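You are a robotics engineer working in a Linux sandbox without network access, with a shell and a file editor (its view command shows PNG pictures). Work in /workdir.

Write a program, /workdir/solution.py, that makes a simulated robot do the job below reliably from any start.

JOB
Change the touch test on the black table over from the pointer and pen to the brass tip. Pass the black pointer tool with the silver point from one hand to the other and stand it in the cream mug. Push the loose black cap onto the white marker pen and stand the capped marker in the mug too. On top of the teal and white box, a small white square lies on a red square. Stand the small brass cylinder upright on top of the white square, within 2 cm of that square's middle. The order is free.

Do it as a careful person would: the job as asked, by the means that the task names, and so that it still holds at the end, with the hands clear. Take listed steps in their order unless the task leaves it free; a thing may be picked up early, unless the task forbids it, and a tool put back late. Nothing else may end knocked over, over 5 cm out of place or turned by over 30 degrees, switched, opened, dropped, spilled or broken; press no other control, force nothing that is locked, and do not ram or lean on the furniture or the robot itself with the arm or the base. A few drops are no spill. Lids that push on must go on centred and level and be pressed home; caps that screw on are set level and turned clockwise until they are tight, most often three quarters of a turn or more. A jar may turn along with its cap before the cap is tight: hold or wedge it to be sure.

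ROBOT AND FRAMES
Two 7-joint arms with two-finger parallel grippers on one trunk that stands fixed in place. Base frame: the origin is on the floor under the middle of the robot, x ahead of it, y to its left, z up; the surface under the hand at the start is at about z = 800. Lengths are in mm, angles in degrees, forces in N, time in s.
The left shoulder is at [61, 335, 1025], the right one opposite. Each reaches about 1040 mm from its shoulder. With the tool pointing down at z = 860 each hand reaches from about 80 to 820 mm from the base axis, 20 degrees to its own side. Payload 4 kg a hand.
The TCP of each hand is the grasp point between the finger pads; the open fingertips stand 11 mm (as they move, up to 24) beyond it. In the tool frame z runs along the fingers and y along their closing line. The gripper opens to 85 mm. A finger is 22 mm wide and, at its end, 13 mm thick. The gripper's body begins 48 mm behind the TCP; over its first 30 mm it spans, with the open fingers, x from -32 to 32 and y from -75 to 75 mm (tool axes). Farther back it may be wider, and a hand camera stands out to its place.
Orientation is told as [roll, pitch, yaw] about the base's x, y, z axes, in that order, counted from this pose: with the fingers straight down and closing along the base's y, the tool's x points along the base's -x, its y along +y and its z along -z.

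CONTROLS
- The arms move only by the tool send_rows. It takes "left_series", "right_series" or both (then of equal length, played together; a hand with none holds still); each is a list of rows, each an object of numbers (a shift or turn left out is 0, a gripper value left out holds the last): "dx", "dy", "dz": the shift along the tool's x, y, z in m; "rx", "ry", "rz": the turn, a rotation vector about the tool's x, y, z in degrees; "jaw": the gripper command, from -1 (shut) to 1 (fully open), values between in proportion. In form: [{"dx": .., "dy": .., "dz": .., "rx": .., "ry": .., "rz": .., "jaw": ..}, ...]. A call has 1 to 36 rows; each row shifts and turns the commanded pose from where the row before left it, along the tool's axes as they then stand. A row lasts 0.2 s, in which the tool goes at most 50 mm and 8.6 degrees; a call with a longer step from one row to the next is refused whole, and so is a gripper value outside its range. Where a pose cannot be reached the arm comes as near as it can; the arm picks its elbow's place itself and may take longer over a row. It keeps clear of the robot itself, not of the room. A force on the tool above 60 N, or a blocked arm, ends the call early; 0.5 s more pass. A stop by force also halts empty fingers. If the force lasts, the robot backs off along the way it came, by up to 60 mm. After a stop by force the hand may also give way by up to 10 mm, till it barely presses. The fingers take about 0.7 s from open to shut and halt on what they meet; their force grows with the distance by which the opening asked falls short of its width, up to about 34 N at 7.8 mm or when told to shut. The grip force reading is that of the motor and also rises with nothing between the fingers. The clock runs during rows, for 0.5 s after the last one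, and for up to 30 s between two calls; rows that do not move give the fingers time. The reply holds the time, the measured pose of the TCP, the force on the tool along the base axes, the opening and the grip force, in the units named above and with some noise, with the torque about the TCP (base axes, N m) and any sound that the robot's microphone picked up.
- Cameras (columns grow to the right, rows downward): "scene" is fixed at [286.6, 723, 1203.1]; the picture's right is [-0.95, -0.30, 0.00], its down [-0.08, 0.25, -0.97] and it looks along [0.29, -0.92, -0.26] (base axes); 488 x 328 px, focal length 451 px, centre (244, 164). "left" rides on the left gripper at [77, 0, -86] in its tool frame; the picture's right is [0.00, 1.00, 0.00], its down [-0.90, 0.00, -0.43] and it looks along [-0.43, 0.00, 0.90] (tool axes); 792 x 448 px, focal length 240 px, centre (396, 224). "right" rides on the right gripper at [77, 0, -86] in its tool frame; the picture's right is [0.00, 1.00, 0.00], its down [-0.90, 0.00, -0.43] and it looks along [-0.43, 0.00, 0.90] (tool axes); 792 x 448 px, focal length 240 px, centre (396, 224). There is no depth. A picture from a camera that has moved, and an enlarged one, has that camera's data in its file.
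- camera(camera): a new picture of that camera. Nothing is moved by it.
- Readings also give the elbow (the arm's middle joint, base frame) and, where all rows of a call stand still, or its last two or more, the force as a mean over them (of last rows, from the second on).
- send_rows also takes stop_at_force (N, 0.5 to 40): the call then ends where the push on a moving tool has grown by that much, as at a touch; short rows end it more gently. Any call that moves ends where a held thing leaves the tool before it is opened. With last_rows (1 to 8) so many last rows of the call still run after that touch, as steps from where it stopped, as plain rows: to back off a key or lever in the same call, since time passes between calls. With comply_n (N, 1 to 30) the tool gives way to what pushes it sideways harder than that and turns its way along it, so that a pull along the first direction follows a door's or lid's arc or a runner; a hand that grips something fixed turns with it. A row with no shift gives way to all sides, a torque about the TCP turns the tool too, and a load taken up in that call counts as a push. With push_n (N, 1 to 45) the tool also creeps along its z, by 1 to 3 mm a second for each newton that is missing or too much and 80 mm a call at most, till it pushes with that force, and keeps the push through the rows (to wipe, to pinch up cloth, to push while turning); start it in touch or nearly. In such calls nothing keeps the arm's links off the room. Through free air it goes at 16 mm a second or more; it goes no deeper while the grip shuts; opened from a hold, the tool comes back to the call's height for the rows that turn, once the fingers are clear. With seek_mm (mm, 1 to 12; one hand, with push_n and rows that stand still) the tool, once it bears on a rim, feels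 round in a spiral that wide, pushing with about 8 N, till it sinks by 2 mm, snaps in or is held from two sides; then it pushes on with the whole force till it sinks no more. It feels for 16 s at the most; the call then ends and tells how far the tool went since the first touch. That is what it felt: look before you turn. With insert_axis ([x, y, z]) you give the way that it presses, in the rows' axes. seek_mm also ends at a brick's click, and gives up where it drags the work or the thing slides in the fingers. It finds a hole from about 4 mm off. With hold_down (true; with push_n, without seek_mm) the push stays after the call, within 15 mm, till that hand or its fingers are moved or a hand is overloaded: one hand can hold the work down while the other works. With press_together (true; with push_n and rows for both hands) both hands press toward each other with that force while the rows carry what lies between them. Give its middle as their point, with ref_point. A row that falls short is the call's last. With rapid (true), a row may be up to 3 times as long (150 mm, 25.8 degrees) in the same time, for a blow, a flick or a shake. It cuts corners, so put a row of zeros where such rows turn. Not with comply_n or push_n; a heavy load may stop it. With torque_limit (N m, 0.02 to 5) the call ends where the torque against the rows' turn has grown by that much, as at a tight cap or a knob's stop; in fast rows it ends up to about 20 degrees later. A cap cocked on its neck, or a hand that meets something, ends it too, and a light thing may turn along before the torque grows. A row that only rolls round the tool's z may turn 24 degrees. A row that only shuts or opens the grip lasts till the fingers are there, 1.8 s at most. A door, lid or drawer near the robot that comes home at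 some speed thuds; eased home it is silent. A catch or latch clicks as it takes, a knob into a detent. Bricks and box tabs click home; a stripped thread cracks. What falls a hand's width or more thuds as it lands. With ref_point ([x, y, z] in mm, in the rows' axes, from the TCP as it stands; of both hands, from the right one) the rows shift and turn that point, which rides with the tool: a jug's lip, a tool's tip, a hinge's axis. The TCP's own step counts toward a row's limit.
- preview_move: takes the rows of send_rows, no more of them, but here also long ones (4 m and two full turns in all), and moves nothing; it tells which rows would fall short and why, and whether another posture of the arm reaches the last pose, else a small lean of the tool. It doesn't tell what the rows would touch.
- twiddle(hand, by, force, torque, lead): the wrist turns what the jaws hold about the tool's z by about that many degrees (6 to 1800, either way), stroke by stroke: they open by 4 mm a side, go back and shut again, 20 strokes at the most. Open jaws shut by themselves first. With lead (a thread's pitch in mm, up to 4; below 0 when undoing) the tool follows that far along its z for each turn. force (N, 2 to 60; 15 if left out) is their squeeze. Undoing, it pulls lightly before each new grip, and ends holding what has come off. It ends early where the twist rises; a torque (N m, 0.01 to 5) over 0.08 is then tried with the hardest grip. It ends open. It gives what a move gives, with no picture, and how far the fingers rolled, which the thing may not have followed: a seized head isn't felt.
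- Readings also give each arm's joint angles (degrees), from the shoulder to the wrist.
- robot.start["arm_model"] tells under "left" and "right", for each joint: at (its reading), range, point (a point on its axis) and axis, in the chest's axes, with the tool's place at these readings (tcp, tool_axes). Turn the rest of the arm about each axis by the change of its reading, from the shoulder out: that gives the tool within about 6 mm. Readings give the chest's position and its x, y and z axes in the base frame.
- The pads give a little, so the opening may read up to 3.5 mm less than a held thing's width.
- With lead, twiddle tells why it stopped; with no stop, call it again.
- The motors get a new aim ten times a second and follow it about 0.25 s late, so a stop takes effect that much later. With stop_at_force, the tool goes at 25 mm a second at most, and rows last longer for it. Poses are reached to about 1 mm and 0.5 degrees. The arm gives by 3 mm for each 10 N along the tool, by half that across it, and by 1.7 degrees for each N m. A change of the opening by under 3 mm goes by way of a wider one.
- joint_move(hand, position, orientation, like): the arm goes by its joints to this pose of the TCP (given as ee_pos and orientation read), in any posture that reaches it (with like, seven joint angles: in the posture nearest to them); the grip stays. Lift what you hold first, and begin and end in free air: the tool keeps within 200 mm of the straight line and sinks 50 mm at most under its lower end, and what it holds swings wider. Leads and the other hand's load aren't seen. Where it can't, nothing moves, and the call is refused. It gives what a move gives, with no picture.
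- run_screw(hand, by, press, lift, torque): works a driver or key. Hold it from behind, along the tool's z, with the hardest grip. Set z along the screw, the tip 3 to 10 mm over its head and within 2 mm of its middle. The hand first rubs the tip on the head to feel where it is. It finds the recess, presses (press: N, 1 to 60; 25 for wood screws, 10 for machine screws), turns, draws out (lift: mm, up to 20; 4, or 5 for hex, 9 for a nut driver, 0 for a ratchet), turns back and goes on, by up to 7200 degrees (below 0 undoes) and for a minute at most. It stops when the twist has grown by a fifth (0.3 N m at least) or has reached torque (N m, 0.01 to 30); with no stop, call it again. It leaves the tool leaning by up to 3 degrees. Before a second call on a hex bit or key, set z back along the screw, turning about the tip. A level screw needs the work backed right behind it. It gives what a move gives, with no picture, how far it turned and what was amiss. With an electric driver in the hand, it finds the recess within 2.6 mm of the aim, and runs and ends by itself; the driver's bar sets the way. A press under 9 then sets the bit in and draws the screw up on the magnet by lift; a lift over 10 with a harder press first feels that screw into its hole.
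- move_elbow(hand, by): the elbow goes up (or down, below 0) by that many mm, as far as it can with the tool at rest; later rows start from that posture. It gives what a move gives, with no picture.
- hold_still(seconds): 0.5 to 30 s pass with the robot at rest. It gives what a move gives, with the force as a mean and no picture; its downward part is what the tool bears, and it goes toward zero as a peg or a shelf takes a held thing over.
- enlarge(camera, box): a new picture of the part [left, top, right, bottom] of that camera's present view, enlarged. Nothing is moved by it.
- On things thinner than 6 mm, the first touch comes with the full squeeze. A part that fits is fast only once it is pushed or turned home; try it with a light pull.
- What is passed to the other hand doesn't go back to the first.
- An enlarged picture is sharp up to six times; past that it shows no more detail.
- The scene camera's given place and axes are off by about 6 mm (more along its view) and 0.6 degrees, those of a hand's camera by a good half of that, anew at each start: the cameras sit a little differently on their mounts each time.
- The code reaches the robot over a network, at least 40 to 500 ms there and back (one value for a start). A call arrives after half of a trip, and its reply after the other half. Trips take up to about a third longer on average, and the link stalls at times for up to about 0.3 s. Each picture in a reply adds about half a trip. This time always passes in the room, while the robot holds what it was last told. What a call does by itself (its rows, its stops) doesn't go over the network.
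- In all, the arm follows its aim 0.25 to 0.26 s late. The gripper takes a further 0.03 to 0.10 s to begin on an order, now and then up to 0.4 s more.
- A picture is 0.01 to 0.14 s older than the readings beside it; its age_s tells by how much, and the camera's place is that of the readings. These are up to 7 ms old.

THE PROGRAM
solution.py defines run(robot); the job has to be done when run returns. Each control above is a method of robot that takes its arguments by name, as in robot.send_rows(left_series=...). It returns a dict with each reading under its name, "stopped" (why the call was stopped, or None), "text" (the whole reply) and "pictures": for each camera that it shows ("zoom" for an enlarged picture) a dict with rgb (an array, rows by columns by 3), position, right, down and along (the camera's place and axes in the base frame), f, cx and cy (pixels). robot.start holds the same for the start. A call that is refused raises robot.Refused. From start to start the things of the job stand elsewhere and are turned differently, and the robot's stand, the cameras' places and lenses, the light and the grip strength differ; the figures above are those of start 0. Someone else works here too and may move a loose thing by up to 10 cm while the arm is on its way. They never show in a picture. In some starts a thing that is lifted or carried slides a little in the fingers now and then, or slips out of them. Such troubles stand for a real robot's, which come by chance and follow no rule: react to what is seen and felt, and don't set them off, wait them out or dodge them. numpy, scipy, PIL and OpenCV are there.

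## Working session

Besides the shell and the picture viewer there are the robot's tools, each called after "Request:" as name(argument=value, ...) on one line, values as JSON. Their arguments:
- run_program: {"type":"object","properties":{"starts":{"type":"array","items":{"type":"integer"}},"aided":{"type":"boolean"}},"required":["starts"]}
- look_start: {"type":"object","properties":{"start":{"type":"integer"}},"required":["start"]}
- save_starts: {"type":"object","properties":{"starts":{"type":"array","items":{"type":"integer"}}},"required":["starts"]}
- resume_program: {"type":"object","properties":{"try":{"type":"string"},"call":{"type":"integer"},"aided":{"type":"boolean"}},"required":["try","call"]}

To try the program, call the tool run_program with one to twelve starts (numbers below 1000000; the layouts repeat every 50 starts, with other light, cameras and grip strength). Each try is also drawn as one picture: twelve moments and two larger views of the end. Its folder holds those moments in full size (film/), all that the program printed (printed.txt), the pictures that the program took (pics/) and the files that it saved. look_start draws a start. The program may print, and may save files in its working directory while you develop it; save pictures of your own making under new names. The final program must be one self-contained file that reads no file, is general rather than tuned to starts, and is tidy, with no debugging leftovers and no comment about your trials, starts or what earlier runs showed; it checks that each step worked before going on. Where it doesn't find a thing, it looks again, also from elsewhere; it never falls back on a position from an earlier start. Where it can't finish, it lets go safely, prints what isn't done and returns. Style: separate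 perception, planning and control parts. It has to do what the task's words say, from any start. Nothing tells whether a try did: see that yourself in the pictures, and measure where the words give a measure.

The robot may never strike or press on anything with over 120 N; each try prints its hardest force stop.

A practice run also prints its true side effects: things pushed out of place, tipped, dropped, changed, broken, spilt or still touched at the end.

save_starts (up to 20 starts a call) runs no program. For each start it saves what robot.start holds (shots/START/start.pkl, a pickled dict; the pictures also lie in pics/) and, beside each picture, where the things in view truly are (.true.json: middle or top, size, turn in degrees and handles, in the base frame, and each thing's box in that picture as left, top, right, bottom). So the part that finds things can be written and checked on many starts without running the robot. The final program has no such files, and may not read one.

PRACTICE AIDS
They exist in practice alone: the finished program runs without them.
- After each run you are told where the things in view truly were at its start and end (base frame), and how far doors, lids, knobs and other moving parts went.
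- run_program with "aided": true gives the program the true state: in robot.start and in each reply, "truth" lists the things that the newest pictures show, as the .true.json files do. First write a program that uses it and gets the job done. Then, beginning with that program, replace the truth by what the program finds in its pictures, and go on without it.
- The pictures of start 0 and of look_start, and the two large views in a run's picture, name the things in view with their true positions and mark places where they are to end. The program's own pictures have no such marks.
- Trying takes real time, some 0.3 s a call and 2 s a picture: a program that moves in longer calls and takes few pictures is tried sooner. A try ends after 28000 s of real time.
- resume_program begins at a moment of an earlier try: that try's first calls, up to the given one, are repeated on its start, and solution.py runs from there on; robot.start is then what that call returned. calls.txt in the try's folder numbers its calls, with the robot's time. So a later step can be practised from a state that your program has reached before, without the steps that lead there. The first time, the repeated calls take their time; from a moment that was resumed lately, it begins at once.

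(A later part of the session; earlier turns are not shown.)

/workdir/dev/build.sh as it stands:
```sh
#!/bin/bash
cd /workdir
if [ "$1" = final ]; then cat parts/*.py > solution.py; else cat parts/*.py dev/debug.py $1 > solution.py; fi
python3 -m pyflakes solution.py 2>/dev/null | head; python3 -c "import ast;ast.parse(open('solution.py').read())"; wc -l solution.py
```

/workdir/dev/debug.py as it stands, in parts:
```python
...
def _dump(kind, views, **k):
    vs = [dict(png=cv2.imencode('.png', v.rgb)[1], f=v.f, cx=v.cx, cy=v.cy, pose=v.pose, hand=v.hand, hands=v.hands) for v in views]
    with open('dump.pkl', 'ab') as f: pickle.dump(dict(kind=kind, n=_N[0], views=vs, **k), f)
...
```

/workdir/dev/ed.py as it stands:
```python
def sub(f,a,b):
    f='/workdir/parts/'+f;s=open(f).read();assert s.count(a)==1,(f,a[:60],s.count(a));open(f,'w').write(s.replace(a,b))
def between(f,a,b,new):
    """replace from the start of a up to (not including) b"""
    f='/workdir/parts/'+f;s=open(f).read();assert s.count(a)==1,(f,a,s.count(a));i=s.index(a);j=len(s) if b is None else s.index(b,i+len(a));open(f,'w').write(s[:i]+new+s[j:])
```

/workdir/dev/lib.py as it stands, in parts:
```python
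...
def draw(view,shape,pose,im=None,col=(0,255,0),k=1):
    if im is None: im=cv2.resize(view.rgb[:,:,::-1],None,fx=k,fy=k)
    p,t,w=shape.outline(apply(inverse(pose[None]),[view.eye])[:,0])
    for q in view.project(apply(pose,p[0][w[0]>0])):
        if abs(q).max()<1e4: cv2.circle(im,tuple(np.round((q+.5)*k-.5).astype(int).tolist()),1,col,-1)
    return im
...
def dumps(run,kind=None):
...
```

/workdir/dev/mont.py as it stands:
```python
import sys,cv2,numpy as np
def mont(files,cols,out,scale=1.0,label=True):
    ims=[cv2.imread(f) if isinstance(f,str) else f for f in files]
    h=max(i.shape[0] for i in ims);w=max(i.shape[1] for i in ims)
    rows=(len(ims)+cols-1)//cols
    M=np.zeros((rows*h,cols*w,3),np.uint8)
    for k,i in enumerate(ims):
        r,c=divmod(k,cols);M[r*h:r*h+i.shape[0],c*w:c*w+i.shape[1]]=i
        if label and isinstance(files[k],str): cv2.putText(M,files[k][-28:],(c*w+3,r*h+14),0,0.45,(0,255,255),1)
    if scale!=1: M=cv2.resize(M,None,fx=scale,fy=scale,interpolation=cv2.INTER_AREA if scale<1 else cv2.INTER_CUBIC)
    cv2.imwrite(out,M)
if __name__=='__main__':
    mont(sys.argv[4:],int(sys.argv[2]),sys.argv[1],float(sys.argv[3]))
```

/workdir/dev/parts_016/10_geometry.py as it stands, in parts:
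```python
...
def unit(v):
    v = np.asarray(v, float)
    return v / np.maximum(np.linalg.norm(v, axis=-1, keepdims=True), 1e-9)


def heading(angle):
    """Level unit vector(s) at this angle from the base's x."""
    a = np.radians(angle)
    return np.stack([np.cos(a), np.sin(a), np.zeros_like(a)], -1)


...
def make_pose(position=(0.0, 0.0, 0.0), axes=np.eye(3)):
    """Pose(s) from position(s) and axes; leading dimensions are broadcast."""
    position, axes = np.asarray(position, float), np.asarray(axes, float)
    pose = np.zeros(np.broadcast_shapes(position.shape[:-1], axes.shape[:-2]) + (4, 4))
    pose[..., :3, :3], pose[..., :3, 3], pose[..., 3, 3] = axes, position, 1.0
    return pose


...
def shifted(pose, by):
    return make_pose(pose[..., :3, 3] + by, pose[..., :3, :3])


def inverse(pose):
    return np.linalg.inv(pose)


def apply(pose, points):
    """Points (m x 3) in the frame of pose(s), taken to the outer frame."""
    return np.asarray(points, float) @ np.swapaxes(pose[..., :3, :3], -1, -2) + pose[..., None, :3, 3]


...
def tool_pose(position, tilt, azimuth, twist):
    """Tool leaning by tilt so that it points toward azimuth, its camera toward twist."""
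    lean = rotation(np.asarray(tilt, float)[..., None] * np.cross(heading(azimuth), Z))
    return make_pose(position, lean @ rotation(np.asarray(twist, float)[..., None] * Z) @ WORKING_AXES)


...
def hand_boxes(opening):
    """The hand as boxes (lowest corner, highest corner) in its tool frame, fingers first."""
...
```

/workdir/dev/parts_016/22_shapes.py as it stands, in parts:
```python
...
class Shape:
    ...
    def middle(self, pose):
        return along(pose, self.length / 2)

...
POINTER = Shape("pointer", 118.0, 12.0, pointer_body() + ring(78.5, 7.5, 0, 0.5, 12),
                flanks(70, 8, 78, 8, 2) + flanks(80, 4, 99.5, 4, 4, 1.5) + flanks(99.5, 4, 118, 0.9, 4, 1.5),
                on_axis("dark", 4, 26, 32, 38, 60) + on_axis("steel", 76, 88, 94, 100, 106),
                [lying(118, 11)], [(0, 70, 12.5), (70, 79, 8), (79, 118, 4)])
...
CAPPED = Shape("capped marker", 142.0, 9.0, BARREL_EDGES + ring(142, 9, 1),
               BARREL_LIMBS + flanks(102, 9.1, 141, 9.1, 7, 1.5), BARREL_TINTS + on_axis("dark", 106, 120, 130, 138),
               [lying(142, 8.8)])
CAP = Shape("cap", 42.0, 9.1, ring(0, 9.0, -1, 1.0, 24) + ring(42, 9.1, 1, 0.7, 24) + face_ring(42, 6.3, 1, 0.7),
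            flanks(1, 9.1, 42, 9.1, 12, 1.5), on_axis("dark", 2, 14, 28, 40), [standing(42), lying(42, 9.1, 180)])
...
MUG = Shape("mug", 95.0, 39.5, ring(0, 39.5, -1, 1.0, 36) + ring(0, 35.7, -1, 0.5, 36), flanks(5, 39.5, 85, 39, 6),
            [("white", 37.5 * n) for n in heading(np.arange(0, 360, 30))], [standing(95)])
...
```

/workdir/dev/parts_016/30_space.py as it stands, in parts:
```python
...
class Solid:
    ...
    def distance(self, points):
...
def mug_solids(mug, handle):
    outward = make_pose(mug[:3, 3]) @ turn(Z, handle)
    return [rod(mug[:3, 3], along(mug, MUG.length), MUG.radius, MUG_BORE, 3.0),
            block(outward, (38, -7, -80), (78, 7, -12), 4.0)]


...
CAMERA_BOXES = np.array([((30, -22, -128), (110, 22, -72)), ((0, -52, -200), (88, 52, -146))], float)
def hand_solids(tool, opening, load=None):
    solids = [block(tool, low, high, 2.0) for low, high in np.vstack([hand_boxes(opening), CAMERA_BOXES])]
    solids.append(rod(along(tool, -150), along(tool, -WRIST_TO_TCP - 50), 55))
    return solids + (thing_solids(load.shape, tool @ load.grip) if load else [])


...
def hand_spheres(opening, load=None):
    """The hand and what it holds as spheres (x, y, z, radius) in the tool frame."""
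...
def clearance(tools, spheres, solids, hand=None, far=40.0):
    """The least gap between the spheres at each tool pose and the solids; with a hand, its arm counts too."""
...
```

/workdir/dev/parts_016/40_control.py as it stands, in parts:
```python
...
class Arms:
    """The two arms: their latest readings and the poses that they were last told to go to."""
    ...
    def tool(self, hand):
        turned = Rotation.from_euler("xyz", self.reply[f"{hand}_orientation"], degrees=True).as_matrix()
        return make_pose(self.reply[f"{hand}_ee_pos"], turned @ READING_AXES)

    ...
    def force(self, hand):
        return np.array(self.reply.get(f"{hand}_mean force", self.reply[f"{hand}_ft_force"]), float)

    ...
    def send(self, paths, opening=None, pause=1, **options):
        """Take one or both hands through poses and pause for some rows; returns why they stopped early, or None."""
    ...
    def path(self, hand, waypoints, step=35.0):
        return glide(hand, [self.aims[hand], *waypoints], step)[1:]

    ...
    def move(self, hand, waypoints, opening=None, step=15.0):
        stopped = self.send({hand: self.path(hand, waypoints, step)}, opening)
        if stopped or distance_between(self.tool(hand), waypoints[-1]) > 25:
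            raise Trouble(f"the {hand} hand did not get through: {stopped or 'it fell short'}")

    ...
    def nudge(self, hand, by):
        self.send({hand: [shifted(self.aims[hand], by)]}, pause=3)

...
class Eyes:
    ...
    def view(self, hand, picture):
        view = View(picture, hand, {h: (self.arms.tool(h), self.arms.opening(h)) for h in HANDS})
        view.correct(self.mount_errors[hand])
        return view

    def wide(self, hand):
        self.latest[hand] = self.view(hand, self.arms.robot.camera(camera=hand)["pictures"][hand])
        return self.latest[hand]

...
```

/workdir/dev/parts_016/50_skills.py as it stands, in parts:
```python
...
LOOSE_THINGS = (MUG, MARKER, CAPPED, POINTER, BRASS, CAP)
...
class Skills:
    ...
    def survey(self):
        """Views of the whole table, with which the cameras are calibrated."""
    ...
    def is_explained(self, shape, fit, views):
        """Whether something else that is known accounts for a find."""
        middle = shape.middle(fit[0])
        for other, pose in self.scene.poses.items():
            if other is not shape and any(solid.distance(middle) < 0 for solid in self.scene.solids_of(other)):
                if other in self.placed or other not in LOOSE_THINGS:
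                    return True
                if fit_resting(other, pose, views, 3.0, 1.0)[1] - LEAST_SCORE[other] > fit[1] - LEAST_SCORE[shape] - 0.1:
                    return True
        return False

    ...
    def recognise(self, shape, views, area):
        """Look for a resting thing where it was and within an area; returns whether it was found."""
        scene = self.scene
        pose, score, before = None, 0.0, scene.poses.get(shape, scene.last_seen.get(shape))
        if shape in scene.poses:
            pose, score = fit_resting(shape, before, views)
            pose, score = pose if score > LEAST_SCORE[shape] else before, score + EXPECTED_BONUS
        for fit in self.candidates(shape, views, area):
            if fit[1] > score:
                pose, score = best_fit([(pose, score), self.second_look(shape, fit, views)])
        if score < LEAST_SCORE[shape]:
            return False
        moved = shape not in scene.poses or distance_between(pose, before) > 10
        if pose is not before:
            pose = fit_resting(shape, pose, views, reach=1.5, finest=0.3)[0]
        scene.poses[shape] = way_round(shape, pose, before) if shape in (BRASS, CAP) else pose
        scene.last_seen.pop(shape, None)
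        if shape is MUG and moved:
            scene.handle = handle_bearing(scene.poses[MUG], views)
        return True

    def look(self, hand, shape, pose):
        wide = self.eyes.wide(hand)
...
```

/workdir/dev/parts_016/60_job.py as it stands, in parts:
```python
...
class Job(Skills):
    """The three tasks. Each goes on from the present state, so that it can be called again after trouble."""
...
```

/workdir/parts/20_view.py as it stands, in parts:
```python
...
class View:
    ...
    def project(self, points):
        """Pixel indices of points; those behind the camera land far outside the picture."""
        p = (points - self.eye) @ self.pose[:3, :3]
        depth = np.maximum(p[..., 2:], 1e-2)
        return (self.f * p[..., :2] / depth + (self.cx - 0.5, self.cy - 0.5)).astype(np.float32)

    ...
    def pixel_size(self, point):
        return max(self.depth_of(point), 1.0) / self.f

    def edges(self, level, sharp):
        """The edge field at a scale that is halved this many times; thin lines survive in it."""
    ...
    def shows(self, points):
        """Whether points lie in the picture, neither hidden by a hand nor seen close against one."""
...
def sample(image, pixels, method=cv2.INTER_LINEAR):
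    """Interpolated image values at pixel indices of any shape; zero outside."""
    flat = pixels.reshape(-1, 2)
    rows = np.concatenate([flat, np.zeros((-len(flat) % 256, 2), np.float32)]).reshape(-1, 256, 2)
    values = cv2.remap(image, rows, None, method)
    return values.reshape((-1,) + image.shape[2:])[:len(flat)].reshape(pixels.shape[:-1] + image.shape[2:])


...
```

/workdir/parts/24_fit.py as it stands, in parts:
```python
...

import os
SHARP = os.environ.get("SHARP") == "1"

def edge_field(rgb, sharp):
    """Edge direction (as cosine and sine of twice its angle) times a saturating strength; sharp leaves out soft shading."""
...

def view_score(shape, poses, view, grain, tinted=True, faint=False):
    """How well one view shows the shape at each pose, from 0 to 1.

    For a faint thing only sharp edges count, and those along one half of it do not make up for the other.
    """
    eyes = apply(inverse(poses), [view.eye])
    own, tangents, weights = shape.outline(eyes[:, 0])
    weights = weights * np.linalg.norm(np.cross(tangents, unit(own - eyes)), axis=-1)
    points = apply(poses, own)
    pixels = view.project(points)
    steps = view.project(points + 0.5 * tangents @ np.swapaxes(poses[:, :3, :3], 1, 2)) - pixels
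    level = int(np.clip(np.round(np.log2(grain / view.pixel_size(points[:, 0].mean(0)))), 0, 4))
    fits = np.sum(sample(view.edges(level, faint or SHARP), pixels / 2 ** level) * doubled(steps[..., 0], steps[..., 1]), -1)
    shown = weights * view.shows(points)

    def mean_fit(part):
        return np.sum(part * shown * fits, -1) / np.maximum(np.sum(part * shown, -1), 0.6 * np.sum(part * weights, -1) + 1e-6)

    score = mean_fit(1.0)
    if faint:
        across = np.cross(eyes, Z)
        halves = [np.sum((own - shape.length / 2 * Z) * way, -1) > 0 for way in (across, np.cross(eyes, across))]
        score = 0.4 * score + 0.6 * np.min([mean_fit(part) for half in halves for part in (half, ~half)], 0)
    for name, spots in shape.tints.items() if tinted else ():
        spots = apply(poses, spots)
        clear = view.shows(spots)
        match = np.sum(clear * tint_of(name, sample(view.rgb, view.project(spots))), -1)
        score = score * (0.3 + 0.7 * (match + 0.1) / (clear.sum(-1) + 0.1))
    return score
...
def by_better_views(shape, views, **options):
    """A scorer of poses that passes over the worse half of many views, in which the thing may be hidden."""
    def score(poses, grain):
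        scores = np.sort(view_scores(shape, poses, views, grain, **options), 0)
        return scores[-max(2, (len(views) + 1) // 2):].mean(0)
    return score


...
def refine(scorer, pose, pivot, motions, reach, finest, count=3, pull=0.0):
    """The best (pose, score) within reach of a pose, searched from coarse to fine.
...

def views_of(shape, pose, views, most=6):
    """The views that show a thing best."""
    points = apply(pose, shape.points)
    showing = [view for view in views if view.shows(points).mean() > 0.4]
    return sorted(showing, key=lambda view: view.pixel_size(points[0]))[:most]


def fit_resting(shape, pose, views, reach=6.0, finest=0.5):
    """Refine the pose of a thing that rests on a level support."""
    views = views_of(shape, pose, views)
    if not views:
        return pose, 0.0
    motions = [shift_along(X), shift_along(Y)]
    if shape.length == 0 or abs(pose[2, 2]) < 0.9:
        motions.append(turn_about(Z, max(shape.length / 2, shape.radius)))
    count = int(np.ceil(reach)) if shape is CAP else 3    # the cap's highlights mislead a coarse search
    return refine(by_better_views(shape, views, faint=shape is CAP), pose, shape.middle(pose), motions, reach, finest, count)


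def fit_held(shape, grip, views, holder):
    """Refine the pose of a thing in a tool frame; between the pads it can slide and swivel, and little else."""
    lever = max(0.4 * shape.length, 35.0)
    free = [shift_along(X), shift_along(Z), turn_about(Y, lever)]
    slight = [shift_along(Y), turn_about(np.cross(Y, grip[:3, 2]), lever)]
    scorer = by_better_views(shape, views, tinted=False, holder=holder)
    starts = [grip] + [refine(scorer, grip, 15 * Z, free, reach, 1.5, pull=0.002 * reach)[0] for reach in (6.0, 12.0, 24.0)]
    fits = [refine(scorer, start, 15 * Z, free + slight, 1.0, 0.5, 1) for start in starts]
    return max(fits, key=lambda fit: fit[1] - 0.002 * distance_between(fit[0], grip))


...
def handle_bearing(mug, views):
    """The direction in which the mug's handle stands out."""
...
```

```bash
cd /workdir/dev && cat > e1.py <<'E'
from ed import *
sub('24_fit.py','import os\nSHARP = os.environ.get("SHARP") == "1"\n\n','')
sub('24_fit.py','view.edges(level, faint or SHARP)','view.edges(level, sharp)')
between('24_fit.py','def view_score(','    eyes = apply','''def view_score(shape, poses, view, grain, tinted=True, sharp=False, evenly=False):
    """How well one view shows the shape at each pose, from 0 to about 1.

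    With sharp, soft shading does not count; with evenly, one half of the outline does not make up for the other.
    """
''')
sub('24_fit.py','    if faint:\n','    if evenly:\n')
sub('24_fit.py','''    count = int(np.ceil(reach)) if shape is CAP else 3    # the cap's highlights mislead a coarse search
    return refine(by_better_views(shape, views, faint=shape is CAP), pose, shape.middle(pose), motions, reach, finest, count)''',
'''    faint = shape is CAP    # it is as dark as the table, and its highlights mislead a coarse search
    scorer = by_better_views(shape, views, sharp=faint, evenly=faint)
    return refine(scorer, pose, shape.middle(pose), motions, reach, finest, int(np.ceil(reach)) if faint else 3)''')
sub('24_fit.py','by_better_views(shape, views, tinted=False, holder=holder)','by_better_views(shape, views, tinted=False, sharp=True, holder=holder)')
E
python3 e1.py; cat > t_x.py <<'E'
from lib import *
ims=[]
D=[d for d in dumps('016_start6','rec')]
for d in D[:2]:
  for v in d['views']:
    p=make_pose((630,-266.8,800))@MUG.rests[0].pose
    print(d['n'],view_score(MUG,p[None],v,.5),view_score(MUG,p[None],v,.5,tinted=False),v.shows(apply(p,MUG.points)).mean(),fit_resting(MUG,p,[v])[1])
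    ims.append(draw(v,MUG,p))
mont(ims,2,'/workdir/dev/m1.png',.8)
E
python3 t_x.py
```

```text
135 [0.11] [0.18] 0.4166666666666667 0.12445051814033045
135 [0.41] [0.47] 1.0 0.4260937619355604
141 [0.59] [0.6] 1.0 0.5964493502439713
```

View /workdir/dev/m1.png

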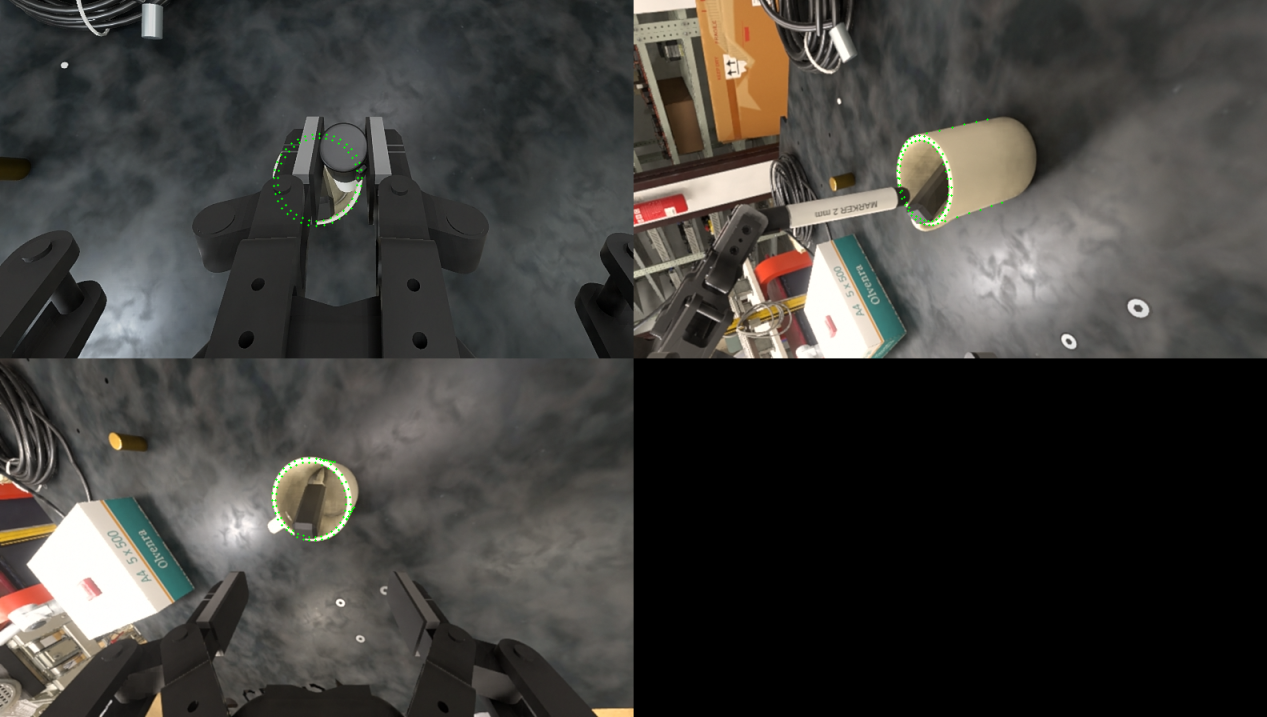

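```bash
cd /workdir/dev && cat > e1.py <<'E'
from ed import *
between('24_fit.py','def views_of(','def fit_resting','''def views_of(shape, pose, views, most=6):
    """The views that show a thing best."""
    points = apply(pose, shape.points)
    shares = [view.shows(points).mean() for view in views]
    showing = [view for view, share in zip(views, shares) if share > max(0.4, 0.65 * max(shares))]
    return sorted(showing, key=lambda view: view.pixel_size(points[0]))[:most]


''')
sub('50_skills.py','''        middle = shape.middle(fit[0])
        for other, pose in self.scene.poses.items():
            if other is not shape and any(''','''        middle = shape.middle(fit[0])
        for other, pose in self.scene.poses.items():
            if shape is MUG and other in LOOSE_THINGS:
                continue
            if other is not shape and any(''')
sub('50_skills.py','''            scene.handle = handle_bearing(scene.poses[MUG], views)
''','''            scene.handle = handle_bearing(scene.poses[MUG], views)
            for inside in self.placed & {POINTER, CAPPED}:
                scene.poses[inside] = shifted(scene.poses[inside], (pose - before)[:3, 3])
''')
E
python3 e1.py; ./lg.sh 016_start2 all | grep -v "second" | sed 's/ q \[[^]]*\]//' | cut -c1-230 | sed -n '9,62p'
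```

```text
[9 10s c6] recognise white square True 0.55 (([640.2, 189.5, 897. ]), 0, 1) ([640.0, 190.0, 894.0], 0.0, 0)
[9 10s c7] recognise mug True 0.62 (([740.2, -80.8, 847.5]), 0, -1) ([722.0, -83.0, 847.0], -174.0, 0)
[9 10s c9] recognise marker True 0.47 (([ 572. , -136.5, 808.5]), 89, 0) ([572.0, -136.0, 808.0], -2.0, 90)
[9 10s c12] recognise pointer True 0.47 (([850., -12., 811.]), 68, 0) ([850.0, -12.0, 811.0], 68.0, 0)
[9 10s c13] recognise brass cylinder True 0.63 (([497.8, 126.5, 820. ]), 0, -1) ([497.0, 126.0, 820.0], 133.0, 0)
[9 10s c22] recognise cap True 0.45 (([ 449.2, -179. , 821. ]), 0, -1) ([449.0, -180.0, 821.0], 0.0, 0)
[9 10s c22] stow_pointer 
[9 10s c22] pick pointer
[11 36s c24] send 8 l[464. 299. 951.] tilt 15 az -30 tw -30 w 85.0 0.0 F [0.6, -0.3, 0.2] de 32 
[11 36s c24] plan 6.1 r[839. -17. 834.] tilt 25 az 6 tw 46 64.0 o[-52.6 -0. 6.6] ax70.0
[13 40s c24] send 11 r[824. -18. 902.] tilt 25 az 7 tw 46 w 64.4 0.1 F [-0.1, -0.5, -0.5] de 3 
[15 40s c25] recognise pointer True 0.57 (([849.8, -12.5, 811. ]), 68, 0) ([850.0, -12.0, 811.0], 68.0, 0)
[16 42s c25] send 3 r[829. -18. 878.] tilt 25 az 7 tw 47 w 64.4 0.2 F [0.0, -0.3, 0.2] de 5 
[17 45s c25] send 12 5.0 r[837. -18. 841.] tilt 25 az 6 tw 46 w 64.4 0.0 F [-1.0, -0.6, 1.4] de 6 stopped in row 11 (right hand): the force on the tool changed by as much as was asked; the co
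[18 47s c25] send 4 r[825. -18. 900.] tilt 25 az 7 tw 47 w 64.1 0.2 F [0.8, 0.0, 0.6] de 2 
[18 47s c25] TROUBLE in pick the fingers met something on their way to the pointer
[18 47s c25] stow_pointer 
[18 47s c25] pick pointer
[18 47s c26] plan 5.9 r[839. -17. 834.] tilt 25 az 7 tw 47 64.0 o[-52.6 -0. 6.6] ax70.0
[20 50s c27] send 2 r[824. -19. 903.] tilt 25 az 7 tw 47 w 64.3 0.0 F [-0.2, -0.6, 0.3] de 6 
[22 50s c27] recognise pointer True 0.57 (([849.8, -12.5, 811. ]), 68, 0) ([850.0, -12.0, 811.0], 68.0, 0)
[23 52s c27] send 3 r[830. -18. 878.] tilt 26 az 7 tw 46 w 64.0 0.1 F [-0.9, -0.1, 0.5] de 10 
[24 56s c27] send 12 5.0 r[839. -17. 842.] tilt 26 az 7 tw 46 w 64.6 0.1 F [-0.8, -0.4, 1.7] de 5 stopped in row 11 (right hand): the force on the tool changed by as much as was asked; the co
[25 57s c27] send 5 r[826. -18. 899.] tilt 26 az 7 tw 46 w 63.9 0.0 F [0.2, 0.9, 0.7] de 5 
[25 57s c27] TROUBLE in pick the fingers met something on their way to the pointer
[25 57s c27] stow_pointer 
[25 57s c27] pick pointer
[25 57s c29] plan 5.9 r[839. -17. 834.] tilt 25 az 7 tw 47 64.0 o[-52.6 -0. 6.6] ax70.0
[27 60s c29] send 2 r[823. -19. 902.] tilt 26 az 7 tw 46 w 64.9 0.0 F [-0.6, -0.3, 0.8] de 5 
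[29 60s c30] recognise pointer True 0.57 (([849.5, -12.3, 811. ]), 68, 0) ([850.0, -12.0, 811.0], 68.0, 0)
[30 63s c30] send 3 r[829. -19. 878.] tilt 26 az 7 tw 46 w 63.7 0.1 F [0.1, -0.3, 0.2] de 7 
[31 66s c30] send 12 5.0 r[838. -17. 842.] tilt 26 az 7 tw 46 w 64.3 0.0 F [-0.4, -1.1, -0.1] de 8 stopped in row 11 (right hand): the force on the tool changed by as much as was asked; the c
[32 67s c30] send 5 r[825. -18. 899.] tilt 26 az 7 tw 46 w 63.9 0.1 F [0.3, -0.3, 0.4] de 6 
[32 67s c30] TROUBLE in pick the fingers met something on their way to the pointer
[32 67s c30] stow_marker 
[32 67s c30] pick cap
[34 73s c31] send 18 r[ 349. -470. 1018.] tilt 15 az -9 tw 0 w 63.9 0.1 F [0.0, -0.2, 0.9] de 25 
[34 73s c31] plan 0.4 l[ 446. -173. 842.] tilt 35 az -60 tw -60 44.0 o[ 5.7 -0. 3.7] ax-35.0
[36 77s c31] send 12 l[ 435. -157. 908.] tilt 35 az -60 tw -60 w 44.4 0.0 F [0.0, -0.7, 0.7] de 43 
[38 77s c33] recognise cap True 0.54 (([ 450.9, -179.9, 821. ]), 0, -1) ([449.0, -180.0, 821.0], 0.0, 0)
[39 81s c33] send 3 l[ 441. -164. 885.] tilt 35 az -60 tw -60 w 44.4 0.1 F [-0.3, -0.6, -0.4] de 46 
[40 82s c33] send 2 l[ 440. -163. 885.] tilt 35 az -60 tw -60 w 44.4 0.0 F [0.0, 0.1, 0.5] de 45 
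[41 86s c33] send 12 5.0 l[ 447. -174. 842.] tilt 35 az -60 tw -60 w 44.4 0.2 F [0.1, -0.1, 0.3] de 40 
[42 87s c33] send 2 l[ 447. -174. 842.] tilt 35 az -60 tw -60 w 20.1 27.8 F [-0.5, -0.2, 0.0] de 40 
[43 89s c33] send 5 l[ 441. -164. 891.] tilt 35 az -60 tw -60 w 20.1 27.9 F [-0.2, -0.1, 0.4] de 44 
[43 89s c33] pick marker
[45 94s c34] send 17 l[463. 301. 949.] tilt 15 az -31 tw -30 w 20.1 28.0 F [-0.9, -0.1, -0.6] de 39 
[45 94s c34] plan 0.9 r[ 572. -143. 826.] tilt 0 az 60 tw 89 44.0 o[-58. -0. 17.5] ax90.0
[47 98s c34] send 14 r[ 572. -143. 893.] tilt 0 az -46 tw 89 w 43.9 0.1 F [-0.1, -0.1, 0.7] de 14 
[49 98s c35] recognise marker True 0.5 (([ 572. , -135. , 808.5]), 88, 0) ([572.0, -136.0, 808.0], -2.0, 90)
[50 100s c35] send 3 r[ 572. -141. 870.] tilt 0 az -46 tw 89 w 44.3 0.1 F [0.2, 0.3, 0.2] de 13 
[51 101s c35] send 2 r[ 572. -141. 871.] tilt 0 az -47 tw 88 w 44.3 0.2 F [-0.2, -0.2, -0.2] de 13 
[52 104s c35] send 12 5.0 r[ 572. -141. 826.] tilt 0 az -47 tw 88 w 43.9 0.1 F [0.0, -0.3, 0.2] de 14 
[53 106s c35] send 2 r[ 572. -141. 826.] tilt 0 az -47 tw 88 w 0.0 22.1 F [0.6, -0.2, 0.4] de 16 
```

```bash
cd /workdir && ls runs/016_start2/pics | grep png | head -12 | tr '\n' ' '; ls runs/016_start2/film | tr '\n' ' '; sed -n 14,20p runs/016_start2/calls.txt | cut -c1-200; python3 dev/mont.py dev/m1.png 2 0.9 runs/016_start2/pics/01[3-9]*.png
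```

```text
000_left.png 000_right.png 000_scene.png 002_left.png 003_right.png 006_left.png 007_right.png 009_left.png 010_right.png 017_right.png 018_zoom.png 025_right.png 00_0s.png 01_40s.png 02_57s.png 03_77s.png 04_94s.png 05_112s.png 06_144s.png 07_171s.png 08_204s.png 09_242s.png 10_286s.png 11_325s.png 14 39.9 s camera
15 40.2 s enlarge
16 42.3 s send_rows
17 45.3 s send_rows
18 46.8 s send_rows
19 48.8 s preview_move
20 49.9 s send_rows
```

View /workdir/dev/m1.png

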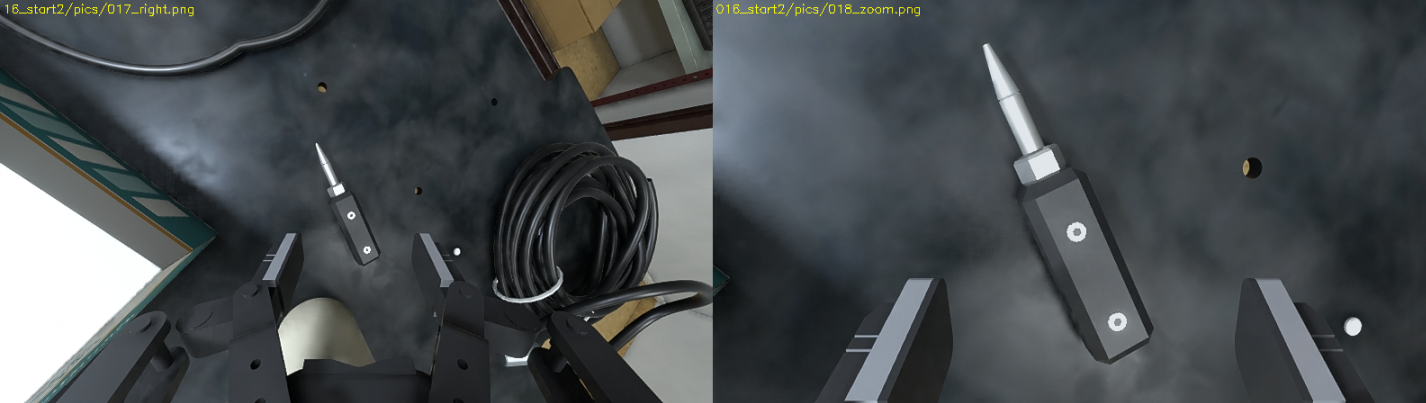

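```bash
cd /workdir && cat > dev/s_probe.py <<'E'
def run(robot):
    a = Arms(robot); h = 'right'
    t = a.tool(h); way = unit(Z - t[:3, 2])
    a.send({h: a.path(h, [shifted(t, -30 * way)], 8.0)})
    for k in range(9):
        a.nudge(h, -2 * way)
        print(a.tool(h)[:3, 3], a.force(h), a.reply[h + '_moment'], a.reply[h + '_joint angles'], a.reply['stopped'])
        if np.linalg.norm(a.force(h)) > 12: break
    robot.camera(camera='right'); robot.camera(camera='scene')
E
dev/build.sh dev/s_probe.py
```

```text
2198 solution.py
```

Request:
resume_program(try="016_start2", call=16, aided=true)

```text
start 2: the program ran to its end; ended at 58 s after 12 calls; force stops 0; side effects: mug is still touched; picture: runs/017_start2/film.png
truly, at the start (base frame, mm): black pointer tool middle [850.0, -12.0, 811.0], turned 68.0 degrees; mug middle [722.0, -83.0, 847.0], turned -174.0 degrees; white marker pen middle [572.0, -136.0, 808.0], turned -2.0 degrees; brass test cylinder middle [497.0, 126.0, 820.0], turned 133.0 degrees; white square middle [640.0, 190.0, 894.0], turned 0.0 degrees; red test square middle [640.0, 190.0, 886.0], turned 0.0 degrees; teal and white box middle [653.0, 217.0, 840.0], turned -1.0 degrees; black marker cap middle [449.0, -180.0, 821.0], turned 0.0 degrees; lamp head middle [648.0, 285.0, 1375.0], turned to 0.0 degrees (shut -25.0, open 25.0); camera lead middle [828.0, 189.0, 1028.0]; lower lamp arm middle [598.0, 513.0, 1084.0], turned to 0.0 degrees (shut -20.0, open 20.0); lamp swivel foot middle [658.0, 428.0, 890.0], turned to 0.0 degrees (shut -60.0, open 60.0); upper lamp arm middle [593.0, 519.0, 1245.0], turned to 0.0 degrees (shut -25.0, open 25.0)
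truly, at the end (base frame, mm): black pointer tool middle [850.0, -12.0, 811.0], turned 68.0 degrees; mug middle [723.0, -82.0, 848.0], turned -175.0 degrees; white marker pen middle [572.0, -136.0, 808.0], turned -2.0 degrees; brass test cylinder middle [497.0, 126.0, 820.0], turned 133.0 degrees; white square middle [640.0, 190.0, 894.0], turned 0.0 degrees; white nylon spacer middle [899.0, -150.0, 801.0], turned 0.0 degrees; red test square middle [640.0, 190.0, 886.0], turned 0.0 degrees; teal and white box middle [653.0, 217.0, 840.0], turned -1.0 degrees; lamp swivel foot middle [658.0, 428.0, 890.0], turned to 0.0 degrees (shut -60.0, open 60.0); camera lead middle [828.0, 189.0, 1028.0]; lower lamp arm middle [598.0, 513.0, 1084.0], turned to 0.0 degrees (shut -20.0, open 20.0); big black cable coil middle [987.0, -258.0, 856.0], turned 0.0 degrees; thin black cable coil middle [1019.0, 254.0, 819.0], turned 0.0 degrees; upper lamp arm middle [593.0, 519.0, 1245.0], turned to 0.0 degrees (shut -25.0, open 25.0); black marker cap middle [449.0, -180.0, 821.0], turned 0.0 degrees
truly, parts that move: lamp head turns from -25 (shut) to 25 (open) degrees: 0 at the start, 0 to 0 on the way, 0 at the end; lower lamp arm turns from -20 (shut) to 20 (open) degrees: 0 at the start, 0 to 0 on the way, 0 at the end; lamp swivel foot turns from -60 (shut) to 60 (open) degrees: 0 at the start, 0 to 0 on the way, 0 at the end; upper lamp arm turns from -25 (shut) to 25 (open) degrees: 0 at the start, 0 to 0 on the way, 0 at the end
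[835.3 -17.3 846.5] [ 0.1 -0.2 -0.1] [0.01, 0.04, 0.03] [26.0, 70.6, 6.5, 26.3, 1.9, 59.1, 20.9] None
[835.8 -17.7 844.9] [0.2 0.1 0.2] [0.01, -0.01, -0.02] [25.9, 70.7, 6.5, 26.3, 1.9, 59.0, 20.9] None
[835.9 -17.4 842.7] [ 0.2 -0.3  0.1] [0.0, 0.02, -0.01] [25.9, 70.9, 6.5, 26.4, 1.9, 58.7, 20.9] None
[836.7 -16.8 841.1] [ 0.4 -0.1  0.2] [-0.05, 0.11, -0.02] [25.9, 71.3, 6.5, 25.7, 1.9, 59.1, 20.9] None
[836.9 -17.2 840.7] [-1.2  0.2  2.7] [-0.08, 0.13, -0.06] [25.9, 71.7, 6.5, 24.8, 1.9, 59.8, 20.8] None
[836.8 -17.1 840.3] [-0.5  0.1  4. ] [-0.15, 0.29, 0.04] [25.8, 71.9, 6.5, 24.4, 1.9, 60.1, 20.9] None
[837.8 -16.5 839.7] [-1.3  0.4  5.8] [-0.16, 0.4, -0.09] [25.8, 72.3, 6.5, 23.4, 1.9, 60.6, 20.9] None
[837.9 -16.5 839.3] [-1.3  0.6  7.5] [-0.25, 0.51, -0.13] [25.8, 72.6, 6.5, 23.0, 1.9, 61.0, 20.9] None
[837.8 -16.5 839.1] [-0.9  0.6  8.2] [-0.28, 0.6, -0.07] [25.8, 72.7, 6.5, 22.7, 1.9, 61.2, 20.9] None
```

```bash
cd /workdir/dev && cat > t_x.py <<'E'
from lib import *
t=tool_pose((836.7,-16.8,841.1),25.5,7,46.3)
P=np.array([(740.2,-80.8,895)])+39.5*heading(np.arange(10,100,10))
print(apply(inverse(t),P))
sp=hand_spheres(64);S=mug_solids(make_pose((740.2,-80.8,800))@MUG.rests[0].pose,-174)
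print(clearance(t[None],sp,S))
print(min(s.distance(P).min() for s in hand_solids(t,64)))
E
python3 t_x.py; ls ../runs/017_start2/pics ../runs/017_start2/film | tr '\n' ' '
```

```text
[[-58.31  16.49 -76.26]
 [-54.67  10.67 -76.67]
 [-52.     4.38 -77.59]
 [-50.41  -2.17 -78.98]
 [-49.94  -8.79 -80.81]
 [-50.59 -15.28 -83.01]
 [-52.36 -21.44 -85.52]
 [-55.18 -27.09 -88.27]
 [-58.98 -32.05 -91.17]]
[13.32]
5.9352417684547305
../runs/017_start2/film: 00_0s.png 01_8s.png 02_8s.png 03_34s.png 04_39s.png 05_45s.png 06_45s.png 07_51s.png 08_57s.png 09_58s.png 10_58s.png 11_58s.png  ../runs/017_start2/pics: 034_right.json 034_right.png 035_scene.json 035_scene.png 
```

View /workdir/runs/017_start2/film.png

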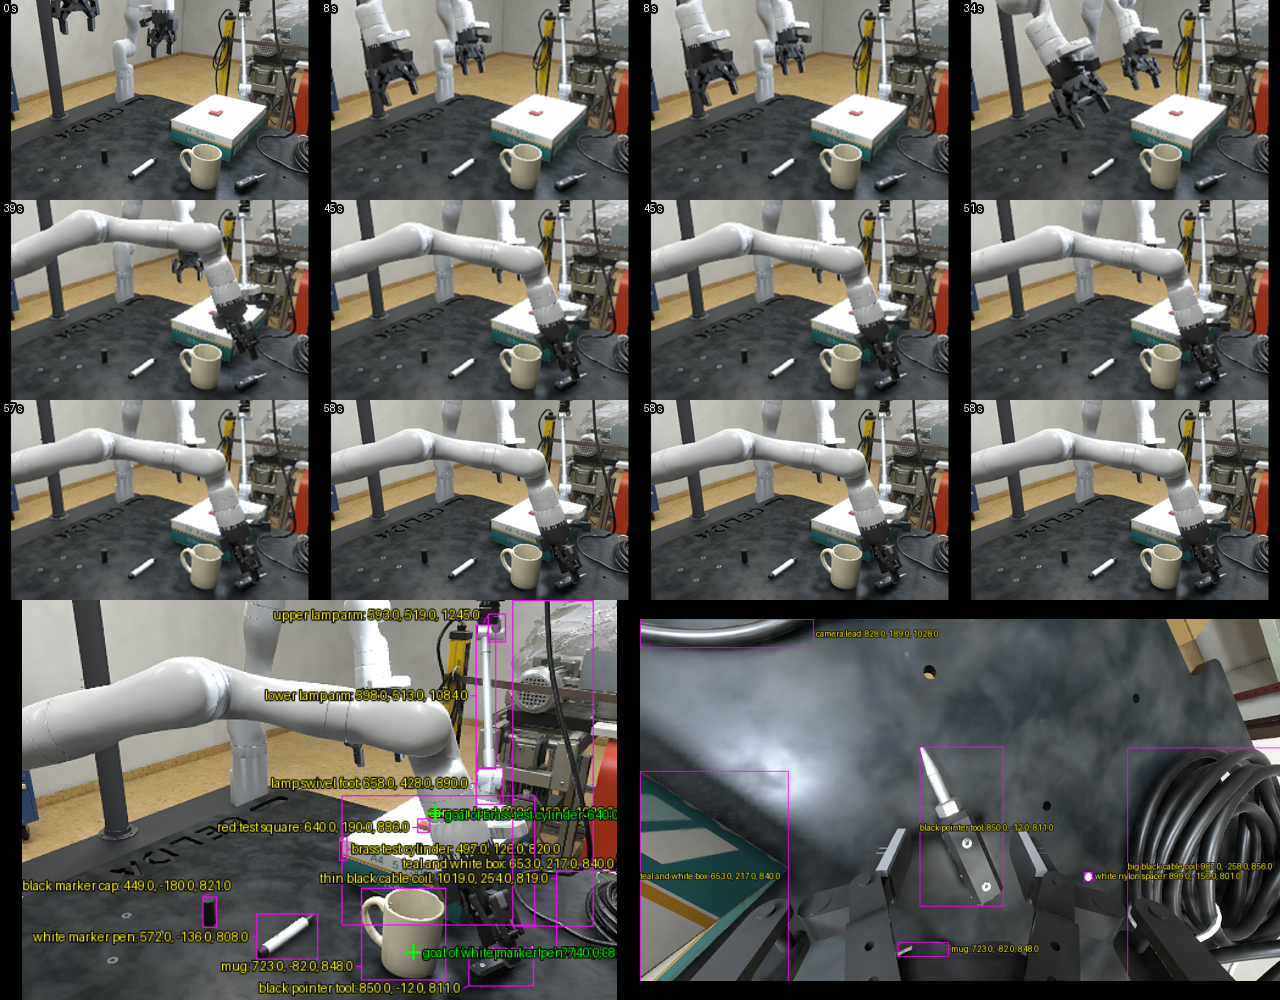

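```bash
cd /workdir && cat > dev/s_prof.py <<'E'
def _do(self):
    views = self.survey()
    out = []
    for twist in (0, 90, -90):
        self.arms.move('right', [tool_pose((480, -200, 950), 0, 0, twist)], step=40)
        if not out:
            cam = tool_pose(np.zeros(3), 65, -90, -90); s = cam[:3, :3] @ unit((-.43, 0, .9))
            cam = tool_pose((480, 60, 1040), 85, -90, -90) if 0 else tool_pose((480, 20, 1020), 70, -90, -90)
            self.arms.move('left', [tool_pose((450, 200, 1000), 15, -30, -30), cam], step=40)
        w = self.eyes.wide('left')
        out.append(w)
    _dump('prof', out, shape='mug')
Job.do = _do
E
dev/build.sh dev/s_prof.py
```

```text
2202 solution.py
```

Request:
run_program(starts=[2], aided=true)

```text
start 2: the program ran to its end; ended at 30 s after 16 calls; force stops 0; side effects: none; picture: runs/018_start2/film.png
truly, at the start (base frame, mm): black pointer tool middle [850.0, -12.0, 811.0], turned 68.0 degrees; mug middle [722.0, -83.0, 847.0], turned -174.0 degrees; white marker pen middle [572.0, -136.0, 808.0], turned -2.0 degrees; brass test cylinder middle [497.0, 126.0, 820.0], turned 133.0 degrees; white square middle [640.0, 190.0, 894.0], turned 0.0 degrees; red test square middle [640.0, 190.0, 886.0], turned 0.0 degrees; teal and white box middle [653.0, 217.0, 840.0], turned -1.0 degrees; black marker cap middle [449.0, -180.0, 821.0], turned 0.0 degrees; lamp head middle [648.0, 285.0, 1375.0], turned to 0.0 degrees (shut -25.0, open 25.0); camera lead middle [828.0, 189.0, 1028.0]; lower lamp arm middle [598.0, 513.0, 1084.0], turned to 0.0 degrees (shut -20.0, open 20.0); lamp swivel foot middle [658.0, 428.0, 890.0], turned to 0.0 degrees (shut -60.0, open 60.0); upper lamp arm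 middle [593.0, 519.0, 1245.0], turned to 0.0 degrees (shut -25.0, open 25.0)
truly, at the end (base frame, mm): black pointer tool middle [850.0, -12.0, 811.0], turned 68.0 degrees; mug middle [722.0, -83.0, 847.0], turned -174.0 degrees; white marker pen middle [572.0, -136.0, 808.0], turned -2.0 degrees; brass test cylinder middle [497.0, 126.0, 820.0], turned 133.0 degrees; white square middle [640.0, 190.0, 894.0], turned 0.0 degrees; black marker cap middle [449.0, -180.0, 821.0], turned 0.0 degrees; red test square middle [640.0, 190.0, 886.0], turned 0.0 degrees; teal and white box middle [653.0, 217.0, 840.0], turned -1.0 degrees; camera lead middle [828.0, 189.0, 1028.0]; white nylon spacer middle [899.0, -150.0, 801.0], turned 0.0 degrees
truly, parts that move: lamp head turns from -25 (shut) to 25 (open) degrees: 0 at the start, 0 to 0 on the way, 0 at the end; lower lamp arm turns from -20 (shut) to 20 (open) degrees: 0 at the start, 0 to 0 on the way, 0 at the end; lamp swivel foot turns from -60 (shut) to 60 (open) degrees: 0 at the start, 0 to 0 on the way, 0 at the end; upper lamp arm turns from -25 (shut) to 25 (open) degrees: 0 at the start, 0 to 0 on the way, 0 at the end
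placed 0 calls 16 cpu 3
```

```bash
cd /workdir/dev && cat > t_x.py <<'E'
from lib import *
ims=[]
for v in dumps('018_start2','prof')[0]['views']:
    t,o=v.hands['right']
    # rectify onto the tool's plane that faces the camera
    e=apply(inverse(t),[v.eye])[0];u=X if abs(e[1])>abs(e[0]) else Y
    a,z=np.meshgrid(np.arange(-130,130,.5),np.arange(-230,30,.5))
    im=sample(v.rgb,v.project(apply(t,a[...,None]*u+z[...,None]*Z)))[:,:,::-1].copy()
    im=(255*(im/255.)**.6).astype(np.uint8)
    k=0 if u is X else 1
    for lo,hi in np.vstack([hand_boxes(o),CAMERA_BOXES]):
        cv2.rectangle(im,(int((lo[k]+130)*2),int((lo[2]+230)*2)),(int((hi[k]+130)*2),int((hi[2]+230)*2)),(0,255,0),1)
    cv2.circle(im,(int((-50+130)*2),int((-80+230)*2)),4,(0,0,255),-1)
    print(e);ims.append(im)
mont(ims,3,'/workdir/dev/m1.png',1)
E
python3 t_x.py
```

```text
[   3.15 -273.42 -168.74]
[ 272.43    2.57 -170.12]
[-272.92   -3.25 -170.23]
```

View /workdir/dev/m1.png

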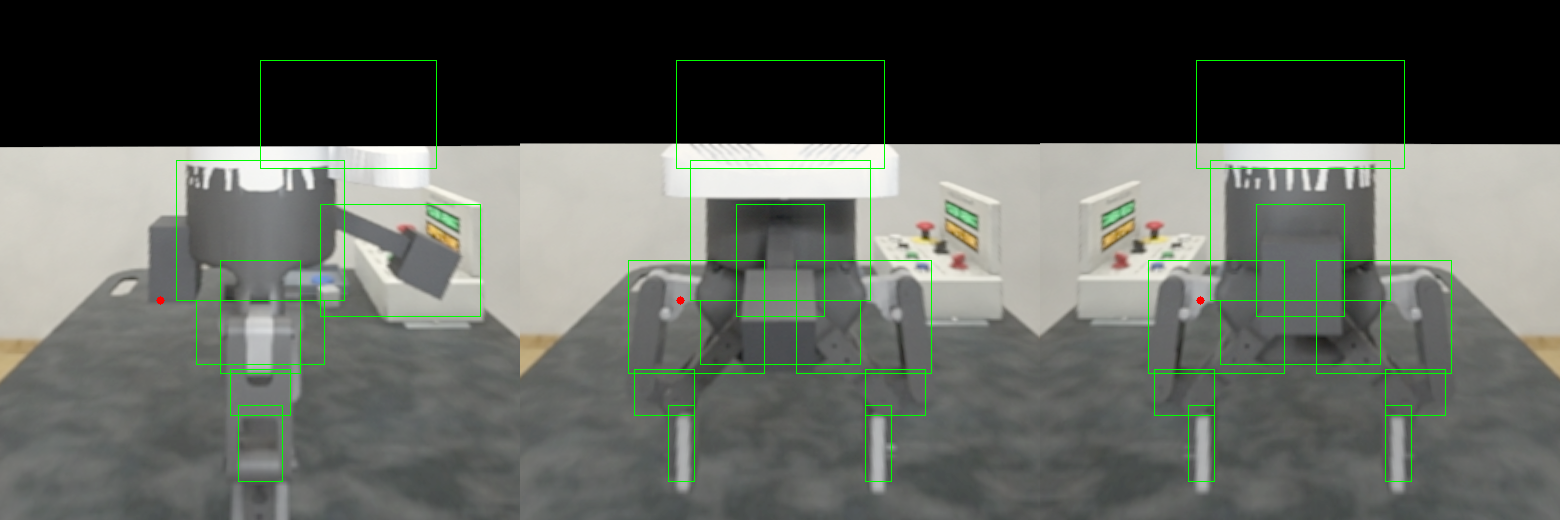

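```bash
cd /workdir/dev && sed -i 's/CAMERA_BOXES/FITTINGS/g' ../parts/*.py && cat > e1.py <<'E'
from ed import *
sub('30_space.py','FITTINGS = np.array([((30, -22, -128), (110, 22, -72)), ((0, -52, -200), (88, 52, -146))], float)',
'''FITTINGS = np.array([((30, -22, -128), (110, 22, -72)),      # the camera
                     ((0, -52, -200), (88, 52, -146)),       # the housing behind it
                     ((-55, -16, -121), (-30, 16, -80))],    # the block on the gripper's back
                    float)''')
E
python3 e1.py; cat t_roles.py; cat t_cover.py | head -30
```

```text
from t_plan import *
for k in map(int,sys.argv[1:]):
    s=scene_of(k);P=s.poses[POINTER]
    out=f'{k:2d}'
    for h in HANDS:
      for ch in (POINTER_FRONT,ANYHOW[POINTER]):
        p,dt=first(pick_plans(s,h,HOME[h],POINTER,ch))
        if p:
            g=inverse(p.grip)
            out+=f' | {dt:.0f}s {p.cost:.1f} {h[0]} tilt {angle_between(-Z,p.tool[:3,2]):.0f} s{strain(h,p.tool):.1f} st{along(g,20)[2]:.0f} sl{angle_between(g[:3,2],Z):.0f} sk{90-angle_between(p.tool[:3,1],P[:3,2]):.0f} ln{np.degrees(p.tool[2,1]):.0f} o{p.opening:.0f} gap{clearance(p.tool[None],hand_spheres(p.opening),s.solids(POINTER),h)[0]:.0f}'
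            break
    print(out)
from t_plan import *
rng=np.random.default_rng(0)
for sh,where in ((POINTER,'mug'),(CAPPED,'mug'),(BRASS,'box'),(POINTER,'moved'),(MARKER,'moved'),(BRASS,'moved'),(CAP,'moved')):
    res=[];t0=time.time()
    while len(res)<24:
        s=scene_of(int(rng.integers(30)))
        if where=='mug':
            c=s.poses[MUG][:3,3]+heading(rng.uniform(0,360))*rng.uniform(50,140)
            if sh is CAPPED: s.poses.pop(MARKER);s.poses.pop(CAP);s.poses.pop(POINTER)
            pose=make_pose((c[0],c[1],800))@turn(Z,rng.uniform(0,360))@sh.rests[-1].pose
        elif where=='box':
            c=s.poses[BOX][:3,3]+rng.uniform((-220,-270,0),(0,100,0))
            pose=make_pose((c[0],c[1],800))@turn(Z,rng.uniform(0,360))@sh.rests[-1].pose
        else:
            pose=shifted(s.poses[sh],heading(rng.uniform(0,360))*rng.uniform(40,100))
        pts=along(pose,np.linspace(0,sh.length,12)[:,None])
        if min(so.distance(pts).min()+so.margin for so in s.solids(sh))<sh.radius: continue
        s.poses[sh]=pose
        res.append([ (lambda p:p.cost if p else np.inf)(first(pick_plans(s,h,HOME[h],sh,ANYHOW[sh]))[0]) for h in HANDS])
    r=np.isfinite(res)
    print(sh.name,where,'any',r.any(1).mean().round(2),'left',r[:,0].mean().round(2),'right',r[:,1].mean().round(2),round(time.time()-t0),flush=True)
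```

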